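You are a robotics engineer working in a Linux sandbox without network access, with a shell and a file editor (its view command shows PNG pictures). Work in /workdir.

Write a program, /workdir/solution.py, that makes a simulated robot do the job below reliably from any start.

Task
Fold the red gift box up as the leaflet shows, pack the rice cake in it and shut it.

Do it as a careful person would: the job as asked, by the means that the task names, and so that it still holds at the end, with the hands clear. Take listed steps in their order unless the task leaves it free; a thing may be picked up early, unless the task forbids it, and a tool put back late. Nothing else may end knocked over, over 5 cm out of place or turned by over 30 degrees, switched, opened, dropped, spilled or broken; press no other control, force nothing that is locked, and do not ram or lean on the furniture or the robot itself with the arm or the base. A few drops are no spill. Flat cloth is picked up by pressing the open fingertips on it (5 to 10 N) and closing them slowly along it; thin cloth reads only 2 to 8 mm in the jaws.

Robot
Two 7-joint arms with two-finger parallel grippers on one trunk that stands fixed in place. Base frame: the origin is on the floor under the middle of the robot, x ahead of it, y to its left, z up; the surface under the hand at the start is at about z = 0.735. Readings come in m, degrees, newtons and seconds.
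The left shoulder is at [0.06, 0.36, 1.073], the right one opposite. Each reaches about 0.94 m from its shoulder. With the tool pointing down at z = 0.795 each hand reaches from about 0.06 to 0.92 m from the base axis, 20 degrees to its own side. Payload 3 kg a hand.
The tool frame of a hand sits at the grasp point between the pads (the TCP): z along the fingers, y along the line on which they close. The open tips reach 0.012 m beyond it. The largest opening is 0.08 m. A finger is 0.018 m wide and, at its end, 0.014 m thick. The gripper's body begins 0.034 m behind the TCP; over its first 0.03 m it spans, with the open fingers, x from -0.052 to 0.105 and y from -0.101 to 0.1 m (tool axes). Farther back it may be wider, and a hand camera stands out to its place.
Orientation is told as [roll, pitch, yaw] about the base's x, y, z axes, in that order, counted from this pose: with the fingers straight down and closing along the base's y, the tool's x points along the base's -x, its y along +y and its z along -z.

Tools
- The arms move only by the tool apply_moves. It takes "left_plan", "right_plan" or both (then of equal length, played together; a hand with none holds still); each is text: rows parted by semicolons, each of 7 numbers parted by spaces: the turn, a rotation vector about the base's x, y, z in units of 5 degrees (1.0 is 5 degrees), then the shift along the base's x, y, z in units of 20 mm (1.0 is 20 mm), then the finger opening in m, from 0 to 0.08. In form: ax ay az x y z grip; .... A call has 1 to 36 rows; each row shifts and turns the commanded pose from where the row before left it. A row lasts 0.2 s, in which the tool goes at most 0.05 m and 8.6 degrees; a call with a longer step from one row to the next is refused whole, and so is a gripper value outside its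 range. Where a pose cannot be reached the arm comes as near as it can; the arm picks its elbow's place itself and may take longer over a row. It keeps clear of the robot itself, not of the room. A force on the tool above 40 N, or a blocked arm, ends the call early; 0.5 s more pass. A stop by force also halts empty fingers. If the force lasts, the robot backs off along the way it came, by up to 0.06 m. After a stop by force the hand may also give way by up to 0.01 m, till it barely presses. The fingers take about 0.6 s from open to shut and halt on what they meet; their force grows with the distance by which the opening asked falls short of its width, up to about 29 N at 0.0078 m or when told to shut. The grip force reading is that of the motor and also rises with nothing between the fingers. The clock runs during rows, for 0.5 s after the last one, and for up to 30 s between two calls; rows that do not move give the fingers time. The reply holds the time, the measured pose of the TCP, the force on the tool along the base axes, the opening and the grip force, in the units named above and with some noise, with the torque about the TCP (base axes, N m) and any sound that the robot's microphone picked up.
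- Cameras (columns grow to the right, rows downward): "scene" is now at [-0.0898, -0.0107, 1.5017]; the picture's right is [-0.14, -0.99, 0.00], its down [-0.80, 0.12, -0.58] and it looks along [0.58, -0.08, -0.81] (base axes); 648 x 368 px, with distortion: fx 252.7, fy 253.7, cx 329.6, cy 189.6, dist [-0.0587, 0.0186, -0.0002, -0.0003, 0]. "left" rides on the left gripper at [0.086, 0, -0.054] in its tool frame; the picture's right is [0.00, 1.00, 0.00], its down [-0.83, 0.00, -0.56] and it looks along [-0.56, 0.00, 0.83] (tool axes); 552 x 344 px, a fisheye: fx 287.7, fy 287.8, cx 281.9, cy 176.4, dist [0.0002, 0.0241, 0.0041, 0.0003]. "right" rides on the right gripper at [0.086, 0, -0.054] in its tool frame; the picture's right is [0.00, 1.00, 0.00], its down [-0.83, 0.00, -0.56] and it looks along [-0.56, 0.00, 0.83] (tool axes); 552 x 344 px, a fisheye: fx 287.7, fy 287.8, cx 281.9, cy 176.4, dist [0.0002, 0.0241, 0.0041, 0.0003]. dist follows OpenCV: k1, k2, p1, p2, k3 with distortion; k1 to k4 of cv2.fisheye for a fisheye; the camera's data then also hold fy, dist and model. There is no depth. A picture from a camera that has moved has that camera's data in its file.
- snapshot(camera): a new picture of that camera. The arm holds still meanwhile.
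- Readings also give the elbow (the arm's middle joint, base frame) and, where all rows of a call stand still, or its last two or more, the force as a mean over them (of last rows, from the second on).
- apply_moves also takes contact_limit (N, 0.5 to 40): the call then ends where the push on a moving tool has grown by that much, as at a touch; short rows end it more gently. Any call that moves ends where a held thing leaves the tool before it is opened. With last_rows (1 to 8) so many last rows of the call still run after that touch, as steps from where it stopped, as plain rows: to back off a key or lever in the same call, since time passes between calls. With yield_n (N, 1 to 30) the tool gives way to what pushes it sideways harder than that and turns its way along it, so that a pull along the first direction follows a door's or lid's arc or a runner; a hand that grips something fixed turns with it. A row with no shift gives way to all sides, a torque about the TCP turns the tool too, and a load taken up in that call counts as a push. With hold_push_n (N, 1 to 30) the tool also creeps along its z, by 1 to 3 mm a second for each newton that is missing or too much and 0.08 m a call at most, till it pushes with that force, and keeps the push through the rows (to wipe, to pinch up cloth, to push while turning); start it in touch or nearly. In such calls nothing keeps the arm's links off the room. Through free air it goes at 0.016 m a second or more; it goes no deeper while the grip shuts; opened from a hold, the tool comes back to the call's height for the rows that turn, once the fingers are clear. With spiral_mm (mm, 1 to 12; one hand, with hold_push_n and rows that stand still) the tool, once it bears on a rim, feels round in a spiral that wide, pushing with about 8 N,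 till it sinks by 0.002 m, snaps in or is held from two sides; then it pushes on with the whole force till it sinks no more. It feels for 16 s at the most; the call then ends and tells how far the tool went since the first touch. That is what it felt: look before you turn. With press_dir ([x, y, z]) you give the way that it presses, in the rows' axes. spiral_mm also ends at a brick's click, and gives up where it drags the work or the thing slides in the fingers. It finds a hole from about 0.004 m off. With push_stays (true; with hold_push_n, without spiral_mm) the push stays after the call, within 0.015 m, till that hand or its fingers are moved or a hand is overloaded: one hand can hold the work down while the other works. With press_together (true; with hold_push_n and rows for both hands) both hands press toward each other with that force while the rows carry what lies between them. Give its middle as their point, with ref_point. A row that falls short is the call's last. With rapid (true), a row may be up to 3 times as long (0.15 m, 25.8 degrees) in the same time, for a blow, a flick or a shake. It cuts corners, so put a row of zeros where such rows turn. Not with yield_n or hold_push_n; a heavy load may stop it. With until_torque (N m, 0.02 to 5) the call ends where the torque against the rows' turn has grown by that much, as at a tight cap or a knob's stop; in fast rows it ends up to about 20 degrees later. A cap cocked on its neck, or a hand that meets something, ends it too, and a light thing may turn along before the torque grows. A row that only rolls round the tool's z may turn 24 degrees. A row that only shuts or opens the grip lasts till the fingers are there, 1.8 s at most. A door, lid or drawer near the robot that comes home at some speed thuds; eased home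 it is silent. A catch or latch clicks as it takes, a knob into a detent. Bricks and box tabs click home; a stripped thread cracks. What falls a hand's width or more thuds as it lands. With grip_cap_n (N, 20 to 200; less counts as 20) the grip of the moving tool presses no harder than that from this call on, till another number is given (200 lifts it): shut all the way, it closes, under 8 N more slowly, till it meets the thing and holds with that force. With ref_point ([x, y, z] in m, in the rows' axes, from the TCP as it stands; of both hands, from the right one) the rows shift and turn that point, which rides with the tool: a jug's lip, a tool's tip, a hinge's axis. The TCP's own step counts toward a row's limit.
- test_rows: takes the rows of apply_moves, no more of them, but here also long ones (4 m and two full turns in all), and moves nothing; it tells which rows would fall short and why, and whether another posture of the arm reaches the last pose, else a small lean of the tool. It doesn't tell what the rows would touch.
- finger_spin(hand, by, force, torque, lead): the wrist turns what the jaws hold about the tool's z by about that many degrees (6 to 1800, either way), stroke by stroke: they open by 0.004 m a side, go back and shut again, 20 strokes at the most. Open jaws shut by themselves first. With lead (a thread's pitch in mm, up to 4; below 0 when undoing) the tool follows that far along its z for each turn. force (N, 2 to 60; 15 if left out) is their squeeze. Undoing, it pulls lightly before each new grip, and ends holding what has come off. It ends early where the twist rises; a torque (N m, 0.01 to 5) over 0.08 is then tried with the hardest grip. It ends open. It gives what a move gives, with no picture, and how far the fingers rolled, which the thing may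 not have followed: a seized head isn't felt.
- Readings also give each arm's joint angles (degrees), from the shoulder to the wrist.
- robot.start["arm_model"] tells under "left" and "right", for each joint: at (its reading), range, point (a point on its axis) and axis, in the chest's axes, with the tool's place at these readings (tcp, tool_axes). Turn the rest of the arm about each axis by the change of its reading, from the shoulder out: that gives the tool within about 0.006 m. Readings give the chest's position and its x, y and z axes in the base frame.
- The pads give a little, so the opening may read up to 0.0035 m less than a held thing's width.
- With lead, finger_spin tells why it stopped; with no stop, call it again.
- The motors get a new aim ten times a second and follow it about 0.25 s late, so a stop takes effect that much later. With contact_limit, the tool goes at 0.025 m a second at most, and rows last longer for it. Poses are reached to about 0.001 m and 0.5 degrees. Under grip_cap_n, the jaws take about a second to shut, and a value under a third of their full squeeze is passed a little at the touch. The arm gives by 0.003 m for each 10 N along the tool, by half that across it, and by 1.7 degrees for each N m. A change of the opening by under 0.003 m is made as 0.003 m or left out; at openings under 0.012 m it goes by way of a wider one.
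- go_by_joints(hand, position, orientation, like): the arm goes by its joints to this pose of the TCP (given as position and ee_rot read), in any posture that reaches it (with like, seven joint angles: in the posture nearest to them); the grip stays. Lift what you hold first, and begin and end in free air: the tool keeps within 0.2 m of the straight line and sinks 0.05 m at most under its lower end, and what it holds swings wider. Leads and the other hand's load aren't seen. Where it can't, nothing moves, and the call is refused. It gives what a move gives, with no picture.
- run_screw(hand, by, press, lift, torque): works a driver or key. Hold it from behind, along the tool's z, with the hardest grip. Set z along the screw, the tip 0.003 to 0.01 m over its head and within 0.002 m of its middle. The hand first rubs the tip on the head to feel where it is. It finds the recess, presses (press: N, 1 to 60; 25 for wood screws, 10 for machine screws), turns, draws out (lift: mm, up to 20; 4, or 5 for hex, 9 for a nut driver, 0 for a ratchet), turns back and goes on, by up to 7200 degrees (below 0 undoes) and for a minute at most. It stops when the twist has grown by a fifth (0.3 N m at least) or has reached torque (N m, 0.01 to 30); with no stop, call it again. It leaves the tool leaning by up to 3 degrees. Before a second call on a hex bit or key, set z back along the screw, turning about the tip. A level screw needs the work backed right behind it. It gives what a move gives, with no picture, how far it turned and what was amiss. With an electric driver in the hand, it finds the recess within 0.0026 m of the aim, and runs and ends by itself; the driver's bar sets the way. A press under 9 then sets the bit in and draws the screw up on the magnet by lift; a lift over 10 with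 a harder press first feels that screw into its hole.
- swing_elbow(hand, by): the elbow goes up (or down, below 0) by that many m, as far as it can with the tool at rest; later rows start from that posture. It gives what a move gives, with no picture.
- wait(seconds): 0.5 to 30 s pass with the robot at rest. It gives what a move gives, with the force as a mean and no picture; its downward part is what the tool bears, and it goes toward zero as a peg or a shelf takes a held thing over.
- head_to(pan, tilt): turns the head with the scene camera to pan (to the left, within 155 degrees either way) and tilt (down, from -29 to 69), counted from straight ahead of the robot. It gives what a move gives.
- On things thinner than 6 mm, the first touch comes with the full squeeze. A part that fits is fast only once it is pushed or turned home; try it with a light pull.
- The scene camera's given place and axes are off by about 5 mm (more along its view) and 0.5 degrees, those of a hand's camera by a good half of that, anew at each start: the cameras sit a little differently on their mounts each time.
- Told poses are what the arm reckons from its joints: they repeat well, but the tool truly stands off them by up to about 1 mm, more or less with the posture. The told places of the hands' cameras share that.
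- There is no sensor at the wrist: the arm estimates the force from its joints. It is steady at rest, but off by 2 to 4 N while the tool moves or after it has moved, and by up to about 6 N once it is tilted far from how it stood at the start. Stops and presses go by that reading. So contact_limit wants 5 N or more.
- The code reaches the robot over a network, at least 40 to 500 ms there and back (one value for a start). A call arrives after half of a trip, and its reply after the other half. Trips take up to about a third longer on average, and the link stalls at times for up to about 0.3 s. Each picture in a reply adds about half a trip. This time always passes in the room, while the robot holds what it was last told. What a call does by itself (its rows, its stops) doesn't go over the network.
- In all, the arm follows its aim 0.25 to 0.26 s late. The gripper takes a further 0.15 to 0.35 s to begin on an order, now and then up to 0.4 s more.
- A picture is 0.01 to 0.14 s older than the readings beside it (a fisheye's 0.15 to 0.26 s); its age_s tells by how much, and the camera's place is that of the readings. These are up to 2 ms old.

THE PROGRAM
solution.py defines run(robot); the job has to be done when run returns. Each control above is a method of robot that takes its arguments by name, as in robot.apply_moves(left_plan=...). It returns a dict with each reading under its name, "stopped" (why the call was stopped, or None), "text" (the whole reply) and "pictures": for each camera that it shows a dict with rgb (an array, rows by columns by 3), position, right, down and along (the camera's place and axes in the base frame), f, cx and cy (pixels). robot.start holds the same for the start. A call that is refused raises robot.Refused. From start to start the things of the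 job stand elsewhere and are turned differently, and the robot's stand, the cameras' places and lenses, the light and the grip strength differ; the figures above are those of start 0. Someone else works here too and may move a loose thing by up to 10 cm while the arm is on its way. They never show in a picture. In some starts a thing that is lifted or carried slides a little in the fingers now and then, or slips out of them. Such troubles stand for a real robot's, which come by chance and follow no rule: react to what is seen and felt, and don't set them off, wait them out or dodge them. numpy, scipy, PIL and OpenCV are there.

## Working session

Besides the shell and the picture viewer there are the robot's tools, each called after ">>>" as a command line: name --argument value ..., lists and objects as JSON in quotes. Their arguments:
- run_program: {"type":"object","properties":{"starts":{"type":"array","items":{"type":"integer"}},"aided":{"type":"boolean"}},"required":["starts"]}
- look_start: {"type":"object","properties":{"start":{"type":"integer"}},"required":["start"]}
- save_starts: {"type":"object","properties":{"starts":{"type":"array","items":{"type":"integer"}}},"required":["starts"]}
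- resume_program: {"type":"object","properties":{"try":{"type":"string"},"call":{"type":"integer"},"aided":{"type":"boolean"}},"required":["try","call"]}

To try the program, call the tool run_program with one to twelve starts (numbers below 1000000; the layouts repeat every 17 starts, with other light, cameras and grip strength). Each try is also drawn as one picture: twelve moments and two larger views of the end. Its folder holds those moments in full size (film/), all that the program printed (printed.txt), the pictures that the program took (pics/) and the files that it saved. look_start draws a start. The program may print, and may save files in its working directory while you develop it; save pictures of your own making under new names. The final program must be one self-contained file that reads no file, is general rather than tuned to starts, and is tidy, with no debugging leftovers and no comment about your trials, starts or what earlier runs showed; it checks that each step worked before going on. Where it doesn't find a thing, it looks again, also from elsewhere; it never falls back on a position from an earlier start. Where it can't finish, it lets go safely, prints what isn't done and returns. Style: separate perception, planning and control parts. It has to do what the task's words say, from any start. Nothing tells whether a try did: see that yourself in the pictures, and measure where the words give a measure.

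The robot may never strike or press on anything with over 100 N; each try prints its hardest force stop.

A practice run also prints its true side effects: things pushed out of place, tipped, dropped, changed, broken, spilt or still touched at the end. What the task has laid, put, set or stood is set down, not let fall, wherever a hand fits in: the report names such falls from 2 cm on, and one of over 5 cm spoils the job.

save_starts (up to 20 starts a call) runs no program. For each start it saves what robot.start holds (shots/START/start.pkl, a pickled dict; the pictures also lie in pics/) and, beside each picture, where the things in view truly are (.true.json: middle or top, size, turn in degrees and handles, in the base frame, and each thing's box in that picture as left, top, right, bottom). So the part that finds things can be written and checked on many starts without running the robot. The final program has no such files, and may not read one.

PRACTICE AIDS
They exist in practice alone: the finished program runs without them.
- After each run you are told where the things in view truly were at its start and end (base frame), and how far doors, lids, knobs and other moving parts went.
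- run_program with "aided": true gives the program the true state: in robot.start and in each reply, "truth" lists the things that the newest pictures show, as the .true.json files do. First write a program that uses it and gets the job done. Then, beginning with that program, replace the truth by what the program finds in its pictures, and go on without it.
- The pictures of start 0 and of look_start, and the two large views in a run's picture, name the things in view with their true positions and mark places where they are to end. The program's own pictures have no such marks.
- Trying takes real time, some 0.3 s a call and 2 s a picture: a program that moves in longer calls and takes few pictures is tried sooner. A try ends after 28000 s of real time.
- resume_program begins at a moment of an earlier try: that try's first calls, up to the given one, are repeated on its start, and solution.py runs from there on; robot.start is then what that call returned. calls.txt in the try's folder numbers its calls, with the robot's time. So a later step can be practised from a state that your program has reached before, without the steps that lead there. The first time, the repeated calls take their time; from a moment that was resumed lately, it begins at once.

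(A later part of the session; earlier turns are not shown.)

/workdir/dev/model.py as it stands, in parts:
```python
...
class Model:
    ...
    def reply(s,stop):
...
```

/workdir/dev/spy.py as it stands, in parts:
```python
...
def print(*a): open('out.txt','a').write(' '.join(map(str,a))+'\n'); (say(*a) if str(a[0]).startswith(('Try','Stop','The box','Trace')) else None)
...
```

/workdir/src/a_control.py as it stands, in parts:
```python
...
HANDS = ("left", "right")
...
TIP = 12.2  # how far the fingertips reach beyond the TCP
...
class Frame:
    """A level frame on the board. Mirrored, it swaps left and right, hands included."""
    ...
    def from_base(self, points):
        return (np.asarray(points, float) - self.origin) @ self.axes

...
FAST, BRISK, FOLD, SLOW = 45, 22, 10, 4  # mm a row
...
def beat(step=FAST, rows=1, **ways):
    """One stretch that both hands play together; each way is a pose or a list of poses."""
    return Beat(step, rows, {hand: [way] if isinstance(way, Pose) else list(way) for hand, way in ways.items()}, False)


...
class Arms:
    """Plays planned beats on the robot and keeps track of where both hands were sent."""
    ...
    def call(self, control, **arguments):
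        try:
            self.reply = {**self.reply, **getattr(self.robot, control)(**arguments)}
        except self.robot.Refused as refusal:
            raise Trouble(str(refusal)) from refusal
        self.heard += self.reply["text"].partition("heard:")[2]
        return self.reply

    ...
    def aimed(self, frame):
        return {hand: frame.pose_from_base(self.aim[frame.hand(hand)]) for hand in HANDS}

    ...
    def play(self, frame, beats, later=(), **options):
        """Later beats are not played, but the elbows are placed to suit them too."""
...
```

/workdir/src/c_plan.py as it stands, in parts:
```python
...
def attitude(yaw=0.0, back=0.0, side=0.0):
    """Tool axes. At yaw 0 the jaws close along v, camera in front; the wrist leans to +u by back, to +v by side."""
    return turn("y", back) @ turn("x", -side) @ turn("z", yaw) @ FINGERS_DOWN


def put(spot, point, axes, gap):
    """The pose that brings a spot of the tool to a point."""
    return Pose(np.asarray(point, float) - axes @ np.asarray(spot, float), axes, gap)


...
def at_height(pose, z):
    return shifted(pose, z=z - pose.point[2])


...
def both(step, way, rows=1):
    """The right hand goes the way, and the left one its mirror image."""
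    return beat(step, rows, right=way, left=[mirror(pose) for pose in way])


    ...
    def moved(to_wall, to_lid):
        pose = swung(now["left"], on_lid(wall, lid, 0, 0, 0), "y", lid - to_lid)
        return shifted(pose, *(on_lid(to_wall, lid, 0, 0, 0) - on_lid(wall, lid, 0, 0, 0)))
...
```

```bash
cd /workdir && cat dev/job.py | cut -c1-260; cat dev/spy.py | cut -c1-260; cat dev/st.py | cut -c1-220
```

```text
"""offline: whole job on my physics model with truth-stubbed eyes.  job.py [-v] start ..."""
exec(open('/workdir/dev/off.py').read())
NOISE=float(os.environ.get('NOISE',0)); VERB='-v' in sys.argv
def tbox():
    r=M.reply(None); A={t['name'][13:]:t['now'] for t in r['truth'] if 'now' in t}; return Box(truth_frame(r),A)
def noisy(b,loose):
    return Box(b.frame.moved(*M.rng.normal(0,NOISE,2),yaw=M.rng.normal(0,NOISE*.35)),{c:a+M.rng.normal(0,NOISE*(1 if c in('back wall','lid') else 2))*(c in loose or 8<abs(a)<80) for c,a in b.angles.items()})
Eyes.views=lambda s:[M.wait(0.1)]
Eyes.calibrate=lambda s,b,v:b
def find_blank(v): return tbox()
def locate_box(g,v,changed,*a):
    b=tbox(); e=g.frame.from_base(b.frame.origin)[:2]
    if VERB: print('      look: off',e,'%.0f'%(b.frame.yaw-g.frame.yaw),' '.join('%s=%.0f(%.0f)'%(SH['red gift box '+c],b.angles[c],g.angles[c]) for c in CREASES if abs(b.angles[c]-g.angles[c])>4))
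    return noisy(b,changed)
def find_board(v,f): return f.moved(185)
def find_cake(v,*a):
    c=[t for t in M.reply(None)['truth'] if t['name']=='rice cake'][0]; return Cake(np.array(c['centre'])*1000+M.rng.normal(0,NOISE,3),c['yaw'],0)
def find_held_cake(v,j): return find_cake(v)
follow_cake=find_cake
def lid_is_down(b,v): return tbox().angles["lid"]>66
def cake_is_inside(b,v): p=b.frame.from_base(find_cake(v).centre); return abs(p[0])<30 and abs(p[1])<30 and p[2]<30
NAMES=[]
import inspect
src=open('/workdir/src/c_plan.py').read()
def named(n,f):
    def w(*a,**k):
        r=f(*a,**k)
        if isinstance(r,list) and r and isinstance(r[0],Beat): NAMES.append(n)
        return r
    return w
for n in re.findall(r'^def (\w+)',src,re.M): globals()[n]=named(n,globals()[n])
play0=Arms.play
def play(s,f,beats,later=(),**k):
    name='+'.join(NAMES)+('~' if f.side<0 else ''); NAMES.clear(); ACC.clear(); b0=tbox(); err=''
    try: play0(s,f,beats,later,**k)
    except Trouble as e: err=' TROUBLE '+str(e); raise
    finally:
        b=tbox(); fl=' '.join('%s=%.0f'%kv for kv in sorted(ACC.items()) if kv[0][0]=='!' or re.search('cake|leaf|table|core',kv[0]) and kv[1]>0.5 and 'floor' not in kv[0] and not('cake' in name and 'tip' in kv[0] and kv[1]<14))
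        if fl or err: FLAGS.append(name+':'+fl+err)
        if VERB: print('%s t=%.0f d%s y%.1f | %s | %s%s'%(name,s.reply['time_s'],b0.frame.from_base(b.frame.origin)[:2],b.frame.yaw-b0.frame.yaw,' '.join('%s=%.0f'%(SH['red gift box '+c],a) for c,a in b.angles.items() if abs(a-b0.angles[c])>1.5),' '.join('%s=%
Arms.play=play
def make(start,**kw):
    global M,ACC,FLAGS
    M=Model(start,**kw); ACC={}; FLAGS=[]
    def wrap(am):
        def w(**k):
            r=am(**k)
            for k,v in M.log.items(): ACC[k]=(min if k[0]=='!' and 'reach' not in k else max)(ACC.get(k,v),v)
            return r
        return w
    M.apply_moves=wrap(M.apply_moves); M.go_by_joints=wrap(M.go_by_joints); M.swing_elbow=wrap(M.swing_elbow); return M
if __name__=='__main__':
  for s in [a for a in sys.argv[1:] if a[0]!='-']:
    run(make(int(s),seed=int(s)+int(os.environ.get('SEED',0)))); b=tbox()
    print('==',s,'t=%.0f'%M.d.time,b.frame.origin[:2],' '.join('%s=%.0f'%(SH['red gift box '+c],a) for c,a in b.angles.items() if c in('lid','tuck flap','back wall','front wall')),FLAGS,flush=True)

# ---- development driver ----
import json,traceback,time
say=print
def print(*a): open('out.txt','a').write(' '.join(map(str,a))+'\n'); (say(*a) if str(a[0]).startswith(('Try','Stop','The box','Trace')) else None)
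np.set_printoptions(precision=0,suppress=True,linewidth=200)
LONG={'F':'front wall','B':'back wall','Lid':'lid','T':'tuck flap'}
for n_,w_ in (('l','left'),('r','right')):
    LONG.update({n_+'fe':w_+' front ear',n_+'be':w_+' back ear',n_+'w':w_+' lid wing',n_+'o':w_+' outer wall',n_+'t':w_+' wall top',n_+'i':w_+' inner wall'})
SH={v:k for k,v in LONG.items()}
def dump(f,d): open(f,'a').write(json.dumps(d,default=lambda a:a.tolist() if hasattr(a,'tolist') else [a.origin,a.yaw])+'\n')
class Spy:
    def __init__(s,robot):
        s.robot=robot; s.start=robot.start; s.Refused=robot.Refused; s.n=RESUME['n'] if RESUME else 0; s.things={}; s.when={}; s.notes=[]; s.see(robot.start); s.was={}
    def see(s,r):
        for t in r.get('truth',[]): k=t['name'].replace('red gift box ',''); s.things[k]=t; s.when[k]=s.n
    def __getattr__(s,name):
        def call(**k):
            r=getattr(s.robot,name)(**k); s.n+=1; s.see(r); s.notes+=['HOP']*(name in('go_by_joints','swing_elbow'))
            for l in r['text'].split('\n') if name!='snapshot' else ():
                key=l.split(':')[0]
                if not(key.startswith(('left_','right_','chest','head','time_s','stopped','stops so')) or 'allow a turn' in key): s.notes.append(l[:160])
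            if r.get('stopped'): s.notes.append('STOP '+r['stopped'][:110])
            dump('log.jsonl',{'n':s.n,'call':name,'args':k,**{k:v for k,v in r.items() if k not in('pictures','arm_model')}})
            return r
        return call
    def box(s):
        b=s.things['red gift box']; return Box(Frame((b['centre'][0]*1000,b['centre'][1]*1000,744),b['yaw']+90),{c:s.things.get(c,{'now':0})['now'] for c in CREASES})
    def cake(s): c=s.things['rice cake']; return Cake(np.array(c['centre'])*1000,c['yaw'],0)
    def fresh(s,k): return s.when.get(k,-9)>s.n-3
    def line(s,f):
        if 'red gift box' not in s.things: return ''
        b=s.box(); A=b.angles; t=' '.join('%s=%.0f'%(SH[k],A[k]) for k in CREASES if abs(A[k]-s.was.get(k,0))>2); s.was={k:(v if abs(v-s.was.get(k,0))>2 else s.was.get(k,0)) for k,v in A.items()}
        return 'd%s y%.0f t%d | %s'%(f.from_base(b.frame.origin)[:2],b.frame.yaw-f.yaw,s.things['red gift box']['tilt'],t)
NAMES=[]
def named(n,f):
    def w(*a,**k):
        r=f(*a,**k)
        if isinstance(r,list) and r and isinstance(r[0],Beat): NAMES.append(n)
        return r
    return w
for n_ in PLANS: globals()[n_]=named(n_,globals()[n_])
play0=Arms.play
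def play(s,f,beats,later=(),**k):
    name='+'.join(NAMES)+('~' if f.side<0 else ''); NAMES.clear(); SPY.notes=[]; err=''
    try: play0(s,f,beats,later,**k)
    except Trouble as e: err=' TROUBLE '+str(e)[:160]; raise
    finally:
        R=s.reply; g=JOB.box.frame if JOB.box else GROUND
        print('%d %s t=%.0f %s | %s %s%s'%(SPY.n,name,R['time_s'],SPY.line(g),' '.join('%s%s g%.1f/%.0f'%(h[0],np.array(R[h+'_force'])@g.axes,R[h+'_finger_gap']*1000,R[h+'_grip_force']) for h in HANDS),' '.join(SPY.notes),err))
Arms.play=play
def guarded(f,*a):
    try: return f(*a)
    except Exception: print(traceback.format_exc())
def berr(b,t): return np.r_[t.frame.from_base(b.frame.origin)[:2],b.frame.yaw-t.frame.yaw]
locate0,find_cake0,held0,inside0,calibrate0=locate_box,find_cake,find_held_cake,cake_is_inside,Eyes.calibrate
def locate_box(guess,views,changed,*a):
    t0=time.process_time(); b=guarded(locate0,guess,views,changed,*a); dt=time.process_time()-t0
    dump('looks.jsonl',{'n':SPY.n,'what':'box','guess':guess,'changed':changed,'more':a,'mounts':JOB.eyes.mounts,'got':b})
    if not SPY.things:
        print('    look',SPY.n,b and berr(b,guess),b and ' '.join('%s=%.0f'%(SH[c],b.angles[c]) for c in CREASES if c in changed or abs(b.angles[c]-guess.angles[c])>4)); return b
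    t=SPY.box(); t=t._replace(angles={c:a if SPY.fresh(c) else (b or guess).angles[c] for c,a in t.angles.items()})
    wrong=[c for c in CREASES if b and abs(b.angles[c]-t.angles[c])>(5 if SH[c] in('F','B','Lid') else 12)]
    helped=ASSIST and SPY.fresh('red gift box') and (not b or np.abs(berr(b,t)*[1,1,1.5]).max()>3.5 or any(c in changed or SH[c] in('F','B','Lid') for c in wrong))
    print('    look %d %.1fs guess%s got%s %s %s'%(SPY.n,dt,berr(guess,t),b and berr(b,t),' '.join('%s%+.0f'%(SH[c],b.angles[c]-t.angles[c]) for c in wrong),'ASSIST'*bool(helped)))
    return t if helped else b
def cake_report(what,c,limit,extra):
    dump('looks.jsonl',{'n':SPY.n,'what':what,'mounts':JOB.eyes.mounts,'got':c,**extra})
    if 'rice cake' not in SPY.things: print('   ',what,SPY.n,c and (c.centre,round(c.yaw))); return c
    t=SPY.cake(); e=c and np.r_[c.centre-t.centre,(c.yaw-t.yaw+90)%180-90]; helped=ASSIST and SPY.fresh('rice cake') and (not c or np.abs(e).max()>limit)
    print('   ',what,SPY.n,t.centre,'t%d'%SPY.things['rice cake']['tilt'],'err',e,'ASSIST'*bool(helped)); return t if helped else c
def find_cake(views,board,near,radius): return cake_report('cake',guarded(find_cake0,views,board,near,radius),8,{'board':board,'near':near,'radius':radius})
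follow0,down0=follow_cake,lid_is_down
def follow_cake(views,board,cake): return cake_report('follow',guarded(follow0,views,board,cake),8,{'board':board,'before':cake})
def lid_is_down(box,views):
    r=down0(box,views); print('    down',r); return r
def find_held_cake(views,jaws): return cake_report('held',guarded(held0,views,jaws),6,{'jaws':jaws})
def cake_is_inside(box,views):
    r=guarded(inside0,box,views); dump('looks.jsonl',{'n':SPY.n,'what':'inside','guess':box,'mounts':JOB.eyes.mounts,'got':bool(r)})
    if 'rice cake' not in SPY.things: print('    inside',r); return r
    p=SPY.box().frame.from_base(SPY.cake().centre); t=abs(p[0])<30 and abs(p[1])<30 and p[2]<32
    print('    inside',r,p,'ASSIST'*bool(ASSIST and t!=r)); return t if ASSIST else r
def calibrate(s,blank,views):
    b=calibrate0(s,blank,views); print('    calibrate',SPY.n,b and (berr(b,SPY.box()) if SPY.things else b.frame.origin),*[m*[1,1,1,570,570,570] for m in s.mounts.values()]); return b
Eyes.calibrate=calibrate
init0=Job.__init__
def init(s,robot):
    global JOB; JOB=s; init0(s,robot)
    if RESUME:
        s.box=Box(Frame(*RESUME['box'][0]),RESUME['box'][1]); s.board=Frame(*RESUME['board']); s.cake=Cake(np.array(RESUME['cake'][0]),*RESUME['cake'][1:])
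        s.seen=s.box.angles; s.eyes.mounts={k:np.array(v) for k,v in RESUME['mounts'].items()}; s.arms.aim={h:Pose(np.array(p),np.array(R),g) for h,(p,R,g) in RESUME['aim'].items()}
Job.__init__=init
def staged(i,name,f):
    def w(s):
        if RESUME and i<RESUME['stage'] or i>UNTIL: return
        dump('state.jsonl',{'n':SPY.n,'stage':i,'box':s.box,'board':s.board,'cake':s.cake,'mounts':s.eyes.mounts,'aim':s.arms.aim}); f(s)
    return w
for i_,n_ in enumerate(STAGES): setattr(Job,n_,staged(i_,n_,getattr(Job,n_)))
run0=run
def run(robot):
    global SPY; SPY=Spy(robot); guarded(run0,SPY)
"""st.py save START: runs the job offline and pickles the state before every Job method in MARKS.  exec this file for load(start,mark)"""
import sys; _main=__name__=='__main__' and len(sys.argv)>1 and sys.argv[1]=='save'
exec(open('/workdir/dev/job.py').read().split("if __name__")[0])
MARKS=['fold_long_walls','fold_back_wall','fold_ears_and_flaps','fold_double_walls','open_lid','pack_cake','fold_lid_flaps','fold_tuck','shut_lid']
def keep(j,name): pickle.dump((M.state(),j.arms.aim,j.arms.reply,j.box,j.board,j.cake),open('/tmp/job_%s_%d.pkl'%(name,START),'wb'))
def load(start,name,mu=None):
    global START; START=start
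    if 'M' not in globals() or M.number!=start: make(start,seed=start); M.number=start
    j=Job(M); st,j.arms.aim,j.arms.reply,j.box,j.board,j.cake=pickle.load(open('/tmp/job_%s_%d.pkl'%(name,start),'rb')); M.restore(st); FLAGS.clear(); ACC.clear()
    if mu:
        for i,n in enumerate(M.gn):
            if n[1:4] in('tip','pad','sha'): M.m.geom_friction[i,0]=mu
    return j
def A(keys): b=tbox(); return ' '.join('%s=%.0f'%(k,b.angles[LONG[k]]) for k in keys.split())
if _main:
    def marked(n,f):
        def w(s,*a):
            if n not in SEEN: SEEN.add(n); keep(s,n)
            return f(s,*a)
        return w
    for n in MARKS: setattr(Job,n,marked(n,getattr(Job,n)))
    for START in map(int,[a for a in sys.argv[2:] if a[0]!='-']):
        SEEN=set(); run(make(START,seed=START)); print(START,A('F B Lid T'),FLAGS)
```

```bash
cd /workdir && cat > dev/h1.py <<'EOF'

def run(robot):
    A=Arms(robot); out=open('out.txt','w')
    T=lambda: [t for t in A.reply['truth'] if t['name']=='rice cake'][0]
    c=T(); f=Frame(np.array(c['centre'])*1000,(c['yaw']+180)%180-90)
    def rep(tag):
        R=A.reply; t=[t for t in R['truth'] if t['name']=='rice cake']
        print(tag,'t=%.1f'%R['time_s'],' '.join('%s%s g%.1f/%.1f'%(h[0],np.round(np.array(R[h+'_force'])@f.axes,1),R[h+'_finger_gap']*1000,R[h+'_grip_force']) for h in HANDS),
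              t and (np.round(f.from_base(np.array(t[0]['centre'])*1000)),t[0]['size'],t[0]['yaw'],t[0]['tilt']),R['stopped'] or '',file=out,flush=True)
    def end(v,z=0,lean=4): return put((0,40+14,TIP-4),(0,-v,z),attitude(side=lean),80)
    A.play(f,[beat(BRISK,left=at_height(A.aimed(f)['left'],90))])
    A.play(f,[both(FAST,[end(85,90)])._replace(free=True)],[both(BRISK,[end(85)])]); rep('over')
    A.play(f,[both(BRISK,[end(85)])]); A.call('wait',seconds=0.5); rep('down')
    for v in (73,71,70,69,68,67):
        A.play(f,[both(SLOW,[end(v)]),beat(rows=2)]); rep('v%d'%v)
    A.play(f,[both(FOLD,[end(67,15)]),beat(rows=2)]); rep('lift15')
    A.play(f,[both(BRISK,[end(67,70)]),beat(rows=2)]); rep('lift70')
    g=f.moved(-40,-60,0,-10)
    A.play(g,[both(BRISK,[end(67,70)]),beat(rows=2)]); rep('moved')
    A.play(f,[both(BRISK,[end(67,70)]),beat(rows=2)]); rep('back')
    A.play(f,[both(FOLD,[end(67,1)]),beat(rows=2)]); rep('low')
    A.play(f,[both(SLOW,[end(74,1)]),beat(rows=2)]); rep('open')
    A.play(f,[both(BRISK,[end(74,80)]),beat(rows=2)]); rep('up')
EOF
cat src/a_control.py src/b_perception.py src/c_plan.py dev/h1.py > solution.py
```

```text
(no output)
```

>>> resume_program --try "054_start217" --call 4 --aided true

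```text
start 217: the program ran to its end; ended at 43 s after 18 calls; force stops 0; side effects: none; picture: runs/079_start217/film.png
truly, at the start (base frame, m): red gift box middle [0.42, -0.109, 0.745], turned -89.0 degrees; rice cake middle [0.524, 0.124, 0.765], turned -92.0 degrees; red gift box inside top [0.424, -0.109, 0.747], turned -89.0 degrees; red gift box right inner wall middle [0.425, -0.302, 0.745], turned to -0.0 degrees (shut 90.0, open 0.0); red gift box right wall top middle [0.424, -0.27, 0.745], turned to -0.0 degrees (shut 90.0, open 0.0); red gift box right outer wall middle [0.423, -0.237, 0.745], turned to 0.0 degrees (shut 90.0, open 0.0); red gift box right back ear middle [0.497, -0.222, 0.745], turned to 0.0 degrees (shut 90.0, open 0.0); red gift box right front ear middle [0.348, -0.226, 0.745], turned to -0.0 degrees (shut 90.0, open 0.0); red gift box right lid wing middle [0.572, -0.214, 0.745], turned to 0.0 degrees (shut 90.0, open 0.0); red gift box left inner wall middle [0.415, 0.083, 0.745], turned to -0.0 degrees (shut 90.0, open 0.0); red gift box back wall middle [0.496, -0.107, 0.745], turned to -0.0 degrees (shut 90.0, open 0.0); red gift box left wall top middle [0.416, 0.051, 0.745], turned to -0.0 degrees (shut 90.0, open 0.0); red gift box front wall middle [0.344, -0.111, 0.745], turned to 0.0 degrees (shut 90.0, open 0.0); red gift box left back ear middle [0.491, 0.008, 0.745], turned to 0.0 degrees (shut 90.0, open 0.0); red gift box left lid wing middle [0.567, 0.003, 0.745], turned to 0.0 degrees (shut 90.0, open 0.0); red gift box left outer wall middle [0.417, 0.019, 0.745], turned to 0.0 degrees (shut 90.0, open 0.0)
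truly, at the end (base frame, m): red gift box middle [0.42, -0.109, 0.746], turned -89.0 degrees; rice cake middle [0.471, 0.066, 0.767], turned -101.0 degrees; red gift box inside top [0.424, -0.109, 0.747], turned -89.0 degrees; red gift box left back ear middle [0.491, 0.007, 0.746], turned to -0.0 degrees (shut 90.0, open 0.0); red gift box left lid wing middle [0.567, 0.003, 0.746], turned to 0.0 degrees (shut 90.0, open 0.0); red gift box left outer wall middle [0.417, 0.019, 0.746], turned to -0.0 degrees (shut 90.0, open 0.0); red gift box back wall middle [0.496, -0.107, 0.746], turned to 0.1 degrees (shut 90.0, open 0.0); red gift box lid middle [0.57, -0.106, 0.746], turned to -0.1 degrees (shut 90.0, open 0.0); red gift box left wall top middle [0.416, 0.051, 0.746], turned to -0.0 degrees (shut 90.0, open 0.0); red gift box left inner wall middle [0.415, 0.083, 0.746], turned to 0.0 degrees (shut 90.0, open 0.0); gift box work board middle [0.605, -0.105, 0.739], turned -89.0 degrees; red gift box tuck flap middle [0.641, -0.104, 0.746], turned to 0.0 degrees (shut 90.0, open 0.0); red gift box left front ear middle [0.342, 0.004, 0.746], turned to -0.0 degrees (shut 90.0, open 0.0); red gift box front wall middle [0.344, -0.111, 0.746], turned to 0.0 degrees (shut 90.0, open 0.0); red gift box right lid wing middle [0.572, -0.214, 0.746], turned to 0.0 degrees (shut 90.0, open 0.0); red gift box right back ear middle [0.497, -0.222, 0.746], turned to 0.0 degrees (shut 90.0, open 0.0)
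truly, parts that move: red gift box right inner wall turns from 90 (shut) to 0 (open) degrees: -0 at the start, -0 to -0 on the way, -0 at the end; red gift box right wall top turns from 90 (shut) to 0 (open) degrees: -0 at the start, -0 to -0 on the way, -0 at the end; red gift box right outer wall turns from 90 (shut) to 0 (open) degrees: 0 at the start, 0 to 0 on the way, 0 at the end; red gift box right back ear turns from 90 (shut) to 0 (open) degrees: 0 at the start, 0 to 0 on the way, 0 at the end; red gift box right front ear turns from 90 (shut) to 0 (open) degrees: -0 at the start, -0 to -0 on the way, -0 at the end; red gift box right lid wing turns from 90 (shut) to 0 (open) degrees: 0 at the start, 0 to 0 on the way, 0 at the end; red gift box left inner wall turns from 90 (shut) to 0 (open) degrees: -0 at the start, -0 to -0 on the way, 0 at the end; red gift box back wall turns from 90 (shut) to 0 (open) degrees: -0 at the start, -0 to 0.1 on the way, 0.1 at the end
```

```bash
cd /workdir && cat runs/079_start217/out.txt; ls runs/079_start217/pics | tr '\n' ' '
```

```text
over t=20.0 l[-1.  -1.1  0.6] g80.0/0.2 r[ 1.6 -0.9  1.4] g80.0/0.2 (array([0., 0., 0.]), [0.142, 0.046, 0.041], -92.0, 0) 
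down t=23.4 l[-1.  -1.2  0. ] g80.0/0.0 r[ 0.9 -1.6  0.5] g80.0/0.1 (array([0., 0., 0.]), [0.142, 0.046, 0.041], -92.0, 0) 
v73 t=25.1 l[0.8 1.6 0.3] g79.8/0.0 r[ 1.2 -0.3  2.2] g80.0/0.0 (array([ 0., -1., -1.]), [0.142, 0.046, 0.041], -92.0, 0) 
v71 t=26.3 l[-1.8  1.4 -1.6] g79.8/0.0 r[ 0.7 -1.1  3.1] g79.8/0.0 (array([-1., -1., -1.]), [0.142, 0.046, 0.041], -92.0, 0) 
v70 t=27.5 l[-2.4  1.8  1.6] g79.6/0.0 r[ 0.8 -4.2  0.8] g79.6/0.1 (array([-1., -1., -1.]), [0.142, 0.046, 0.041], -92.0, 0) 
v69 t=28.6 l[1.4 3.5 0. ] g79.2/0.1 r[ 2.  -6.1  3.6] g79.4/0.1 (array([-1., -1., -1.]), [0.142, 0.046, 0.041], -91.0, 0) 
v68 t=29.8 l[0.7 5.6 1.6] g79.2/0.0 r[ 3.1 -5.3 -0.2] g79.4/0.2 (array([-1., -1., -1.]), [0.142, 0.046, 0.041], -91.0, 0) 
v67 t=31.0 l[-0.8  6.6  0. ] g79.0/0.1 r[ -0.5 -11.8  11.4] g79.0/0.1 (array([-2., -1., -1.]), [0.142, 0.046, 0.041], -91.0, 0) 
lift15 t=32.4 l[-0.4  1.6 -1.5] g79.8/0.1 r[ 2.7 -2.6 -0.6] g79.8/0.1 (array([-3., -2., 11.]), [0.142, 0.046, 0.041], -91.0, 1) 
lift70 t=34.0 l[-0.3  2.5 -1.5] g79.8/0.0 r[ 0.1 -2.5 -1.2] g79.8/0.1 (array([-4., -2., 62.]), [0.142, 0.046, 0.041], -91.0, 7) 
moved t=35.7 l[-0.1  1.7 -1.1] g79.8/0.1 r[ 0.6 -3.4 -0.6] g79.8/0.1 (array([-46., -62.,  54.]), [0.142, 0.046, 0.041], -101.0, 15) 
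back t=37.5 l[ 0.2 -2.5 -1. ] g80.0/0.0 r[-0.1  0.6  1.1] g80.0/0.1 (array([-51., -60.,   2.]), [0.142, 0.046, 0.041], -101.0, 3) 
low t=40.0 l[-0.6 -0.7  0.7] g80.0/0.0 r[ 3.9 -1.5  2. ] g80.0/0.0 (array([-51., -60.,   2.]), [0.142, 0.046, 0.041], -101.0, 3) 
open t=41.3 l[-0.3 -2.8 -0.1] g80.0/0.0 r[0.5 0.5 0.3] g80.0/0.1 (array([-51., -60.,   2.]), [0.142, 0.046, 0.041], -101.0, 3) 
up t=43.1 l[ 1.6 -0.1  0.4] g80.0/0.0 r[ 1.8 -1.   0. ] g80.0/0.1 (array([-51., -60.,   2.]), [0.142, 0.046, 0.041], -101.0, 3) ls: cannot access 'runs/079_start217/pics': No such file or directory
```

```bash
cd /workdir && ls && ls runs | tail -8 && cat dev/h1.py && wc -l src/*.py
```

```text
__pycache__
dev
pics
runs
shots
solution.py
src
start0
076_start418
076_start420
076_start421
076_start422
076_start424
077_start217
078_start209
079_start217

def run(robot):
    A=Arms(robot); out=open('out.txt','w')
    T=lambda: [t for t in A.reply['truth'] if t['name']=='rice cake'][0]
    c=T(); f=Frame(np.array(c['centre'])*1000,(c['yaw']+180)%180-90)
    def rep(tag):
        R=A.reply; t=[t for t in R['truth'] if t['name']=='rice cake']
        print(tag,'t=%.1f'%R['time_s'],' '.join('%s%s g%.1f/%.1f'%(h[0],np.round(np.array(R[h+'_force'])@f.axes,1),R[h+'_finger_gap']*1000,R[h+'_grip_force']) for h in HANDS),
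              t and (np.round(f.from_base(np.array(t[0]['centre'])*1000)),t[0]['size'],t[0]['yaw'],t[0]['tilt']),R['stopped'] or '',file=out,flush=True)
    def end(v,z=0,lean=4): return put((0,40+14,TIP-4),(0,-v,z),attitude(side=lean),80)
    A.play(f,[beat(BRISK,left=at_height(A.aimed(f)['left'],90))])
    A.play(f,[both(FAST,[end(85,90)])._replace(free=True)],[both(BRISK,[end(85)])]); rep('over')
    A.play(f,[both(BRISK,[end(85)])]); A.call('wait',seconds=0.5); rep('down')
    for v in (73,71,70,69,68,67):
        A.play(f,[both(SLOW,[end(v)]),beat(rows=2)]); rep('v%d'%v)
    A.play(f,[both(FOLD,[end(67,15)]),beat(rows=2)]); rep('lift15')
    A.play(f,[both(BRISK,[end(67,70)]),beat(rows=2)]); rep('lift70')
    g=f.moved(-40,-60,0,-10)
    A.play(g,[both(BRISK,[end(67,70)]),beat(rows=2)]); rep('moved')
    A.play(f,[both(BRISK,[end(67,70)]),beat(rows=2)]); rep('back')
    A.play(f,[both(FOLD,[end(67,1)]),beat(rows=2)]); rep('low')
    A.play(f,[both(SLOW,[end(74,1)]),beat(rows=2)]); rep('open')
    A.play(f,[both(BRISK,[end(74,80)]),beat(rows=2)]); rep('up')
  370 src/a_control.py
  491 src/b_perception.py
  611 src/c_plan.py
  517 src/d_job.py
 1989 total
```

```bash
cd /workdir && sed -n 60,100p src/c_plan.py && echo ------- && sed -n 428,490p src/c_plan.py && echo ------- && sed -n 150,190p src/d_job.py && echo ------ && sed -n 365,420p src/d_job.py
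```

```text
def both(step, way, rows=1):
    """The right hand goes the way, and the left one its mirror image."""
    return beat(step, rows, right=way, left=[mirror(pose) for pose in way])


HAND_ROOM = np.array([(25, 355), (47, 225), (82, 170)])  # corners (u, v) of the left hand's room beside the box


def cake_clearance(workplace, cake):
    """How far the cake lies from the left hand's room, and from where the hand that takes it would meet the box."""
    hull, middle = workplace.from_base(cake_hull(cake))[:, None, :2], workplace.from_base(cake.centre)[:2]
    return min((hull - HAND_ROOM).max(2).min(),
               np.linalg.norm(np.maximum(np.abs(middle - (57, 0)) - (108, 100), 0)) - 115)


def choose_workplace(board, cake=None):
    """Of the places on the board that are clear of the leaflet and the cake, the one that the arms reach best."""
    def fits(place):
        floor = board.from_base(place.to_base([(u, v, 0) for u, v in PANELS["floor"].outline]))
        return ((np.abs(floor[:, :2]) < BOARD_HALF - 15).all() and board.from_base(place.origin)[0] <= -115
                and (cake is None or cake_clearance(place, cake) >= 10))

    def strain(place):
        x, y, _ = place.origin
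        return np.hypot(2.5 * (x - 455), y + 160 - 1.5 * max(x - 470, 0))
    places = [GROUND.moved(x, y, yaw=-2) for x in range(410, 541, 5)
              for y in range(-260, -39, 5) if x <= 490 or y >= -90]
    return min(filter(fits, places), key=strain, default=None)


def choose_cake_place(board, workplace):
    """On the table along the left edge of the board, no farther off than it takes."""
    cakes = [Cake(board.to_base((u, BOARD_HALF[1] + 65, CAKE_SIZE[2] / 2 - BOARD)), board.yaw, 0)
             for u in range(-60, 151, 10)]
    return max(cakes, key=lambda cake: min(cake_clearance(workplace, cake), 25))


def draw_back(now, hands):
    return [beat(BRISK, **{hand: shifted(drawn_back(now[hand], 30), z=30) for hand in hands})]

-------
    stages = np.array([(wall, lid), *stages])
    return [beat(FOLD, left=[moved(*angles) for angles in np.linspace(a, b, 6)[1:]])
            for a, b in zip(stages, stages[1:])]


CAKE_GAP = 34.2  # asking for this gap gives a grip that holds the cake without denting it


def cake_frame(cake):
    """At the middle of the cake with v along it, whichever way round suits the left wrist."""
    return Frame(cake.centre, (cake.yaw + 165) % 180 - 75)


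def cake_jaws(z, gap):
    return Pose(np.array([0.0, 0.0, z]), attitude(-90), gap)


def over_cake(now, z):
    return [fly(left=[at_height(now["left"], max(now["left"].point[2], z)), cake_jaws(z, 72)])]


def astride_cake():
    return [beat(SLOW + 1, left=cake_jaws(CAKE_GRIP_HEIGHT, 72))]


def lift_cake():
    return [beat(left=cake_jaws(CAKE_GRIP_HEIGHT, CAKE_GAP)), beat(rows=3), beat(FOLD, left=cake_jaws(26, CAKE_GAP))]


def set_cake_down(now):
    return [beat(30, left=[at_height(now["left"], 70), cake_jaws(70, CAKE_GAP)]),
            beat(FOLD, left=cake_jaws(CAKE_GRIP_HEIGHT + 2, CAKE_GAP)),
            beat(left=cake_jaws(CAKE_GRIP_HEIGHT + 2, 60)),
            beat(BRISK, left=cake_jaws(110, 60))]


CAKE_LOW = Pose(np.array([7, 0, 45.0]), attitude(-90, back=-14), CAKE_GAP)


def bring_cake(now):
    """The cake is turned beside the box, clear of the folded wing; the hand leans toward the robot, off the lid."""
    over = shifted(CAKE_LOW, u=-10, z=85)
    return [beat(BRISK, left=at_height(now["left"], 130)),
            beat(30, left=[shifted(over, v=np.clip(now["left"].point[1], 220, 300)), over])]


def lay_cake(v):
    """The hand goes down at v as far as the fingers fit between the walls."""
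    low = shifted(CAKE_LOW, v=v)
    opened = low._replace(gap=48)
    return [beat(BRISK, left=[shifted(low, u=-10, z=85), shifted(low, z=40)]),
            beat(FOLD, left=low),
            beat(left=opened),
            beat(BRISK, left=shifted(opened, u=-10, z=90))]


def fold_wing(now, wall, lid):
    """The rear finger, reaching in from the side, sweeps the right wing round."""
    def pusher(depth, v):
        return put((-7, -30, TIP), on_lid(wall, lid, 54, depth, v), attitude(90, back=90 - lid, side=-52), 60)
    start = pusher(-25, -124)
    arc = [pusher(*spot) for spot in ((-3, -124), (18, -118), (32, -105), (38, -88), (35, -72), (30, -58))]
    clear = drawn_back(now["right"], 60)
-------
        if blank:
            self.box, self.board = blank, find_board(views, blank.frame)
            self.cake = find_cake(views, self.board, self.board.origin, 560)
        return bool(blank)

    def search_cake(self):
        """The left hand looks down where the cake was last seen, then round about."""
        middle = self.cake.centre if self.cake else self.board.to_base((-60, BOARD_HALF[1], 20))
        for u, v in ((0, 0), (-120, 60), (-60, -150), (-140, -330)):
            frame = cake_frame(self.cake or Cake(middle, 90, 0))
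            frame = Frame(middle + (u, v, 0), frame.yaw if u == v == 0 else 0)
            self.arms.play(frame, over_cake(self.arms.aimed(frame), 190))
            cake = find_cake(self.eyes.views(), self.board, frame.origin, 260)
            if cake:
                self.cake = cake
                return
        raise GiveUp("the rice cake is not to be seen")

    def make_room(self):
        self.arms.spread_elbows()
        self.attempt("find the flat box", self.survey)
        if not self.cake:
            self.search_cake()
        if not choose_workplace(self.board, self.cake):
            self.attempt("move the rice cake aside", self.move_cake_aside)

    def move_cake_aside(self):
        place = choose_cake_place(self.board, self.workplace())
        self.attempt("pick the rice cake up", self.pick_cake)
        self.set_cake_down(place)
        self.search_cake()
        self.play(PLAIN, survey(1))
        return np.linalg.norm(self.cake.centre - place.centre) < 40

    def workplace(self):
        return choose_workplace(self.board, self.cake) or choose_workplace(self.board) or self.board.moved(-160)

    # Leaflet step 2: front and back wall

    def fold_long_walls(self):
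        side = MIRRORED if self.box.frame.yaw > 20 else PLAIN
------
    def push_lid_back(self):
        self.hold_right_wall()
        self.play(MIRRORED, push_lid_back(self.now(MIRRORED), self.angle("back wall")))
        return self.folded("lid", -53, -38)

    def holds_cake(self):
        return self.arms.aim["left"].gap == CAKE_GAP and self.arms.grip("left") > 2.5

    def cake_stays(self):
        """Looks whether the cake still lies where the hand is going."""
        before, self.cake = self.cake, follow_cake(self.eyes.views(), self.board, self.cake)
        if not self.cake:
            self.cake = before
            raise Trouble("the rice cake is out of sight")
        return np.linalg.norm(self.cake.centre - before.centre) < 12

    def pick_cake(self):
        self.moved_last = ["left"]
        self.search_cake()
        for _ in range(TRIES):
            frame = cake_frame(self.cake)
            self.arms.play(frame, over_cake(self.arms.aimed(frame), 70))
            if self.cake_stays():
                break
        frame = cake_frame(self.cake)
        self.arms.play(frame, over_cake(self.arms.aimed(frame), 50)[:1])
        self.arms.play(frame, astride_cake(), contact_limit=6)
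        if not self.cake_stays():
            raise Trouble("the rice cake has moved")
        self.arms.play(frame, lift_cake())
        if not self.holds_cake():
            self.set_cake_down(self.cake)
        return self.holds_cake()

    def set_cake_down(self, place):
        frame = cake_frame(place)
        self.arms.play(frame, set_cake_down(self.arms.aimed(frame)))
        self.cake = place

    def pack_cake(self):
        self.attempt("pack the rice cake", self.lay_cake)
        self.play(MIRRORED, park(self.now(MIRRORED)))

    def lay_cake(self):
        if not self.holds_cake():
            self.attempt("pick the rice cake up", self.pick_cake)
        self.play(PLAIN, bring_cake(self.now(PLAIN)), lay_cake(0))
        if self.holds_cake():
            cake = find_held_cake(self.eyes.views(), self.arms.aim["left"])
            self.play(PLAIN, lay_cake(np.clip(-self.box.frame.from_base(cake.centre)[1], -30, 30)))
        self.look()
        return cake_is_inside(self.box, self.eyes.views())

    # Leaflet steps 6 and 7: wings, tuck flap and lid

    def fold_lid_flaps(self):
```

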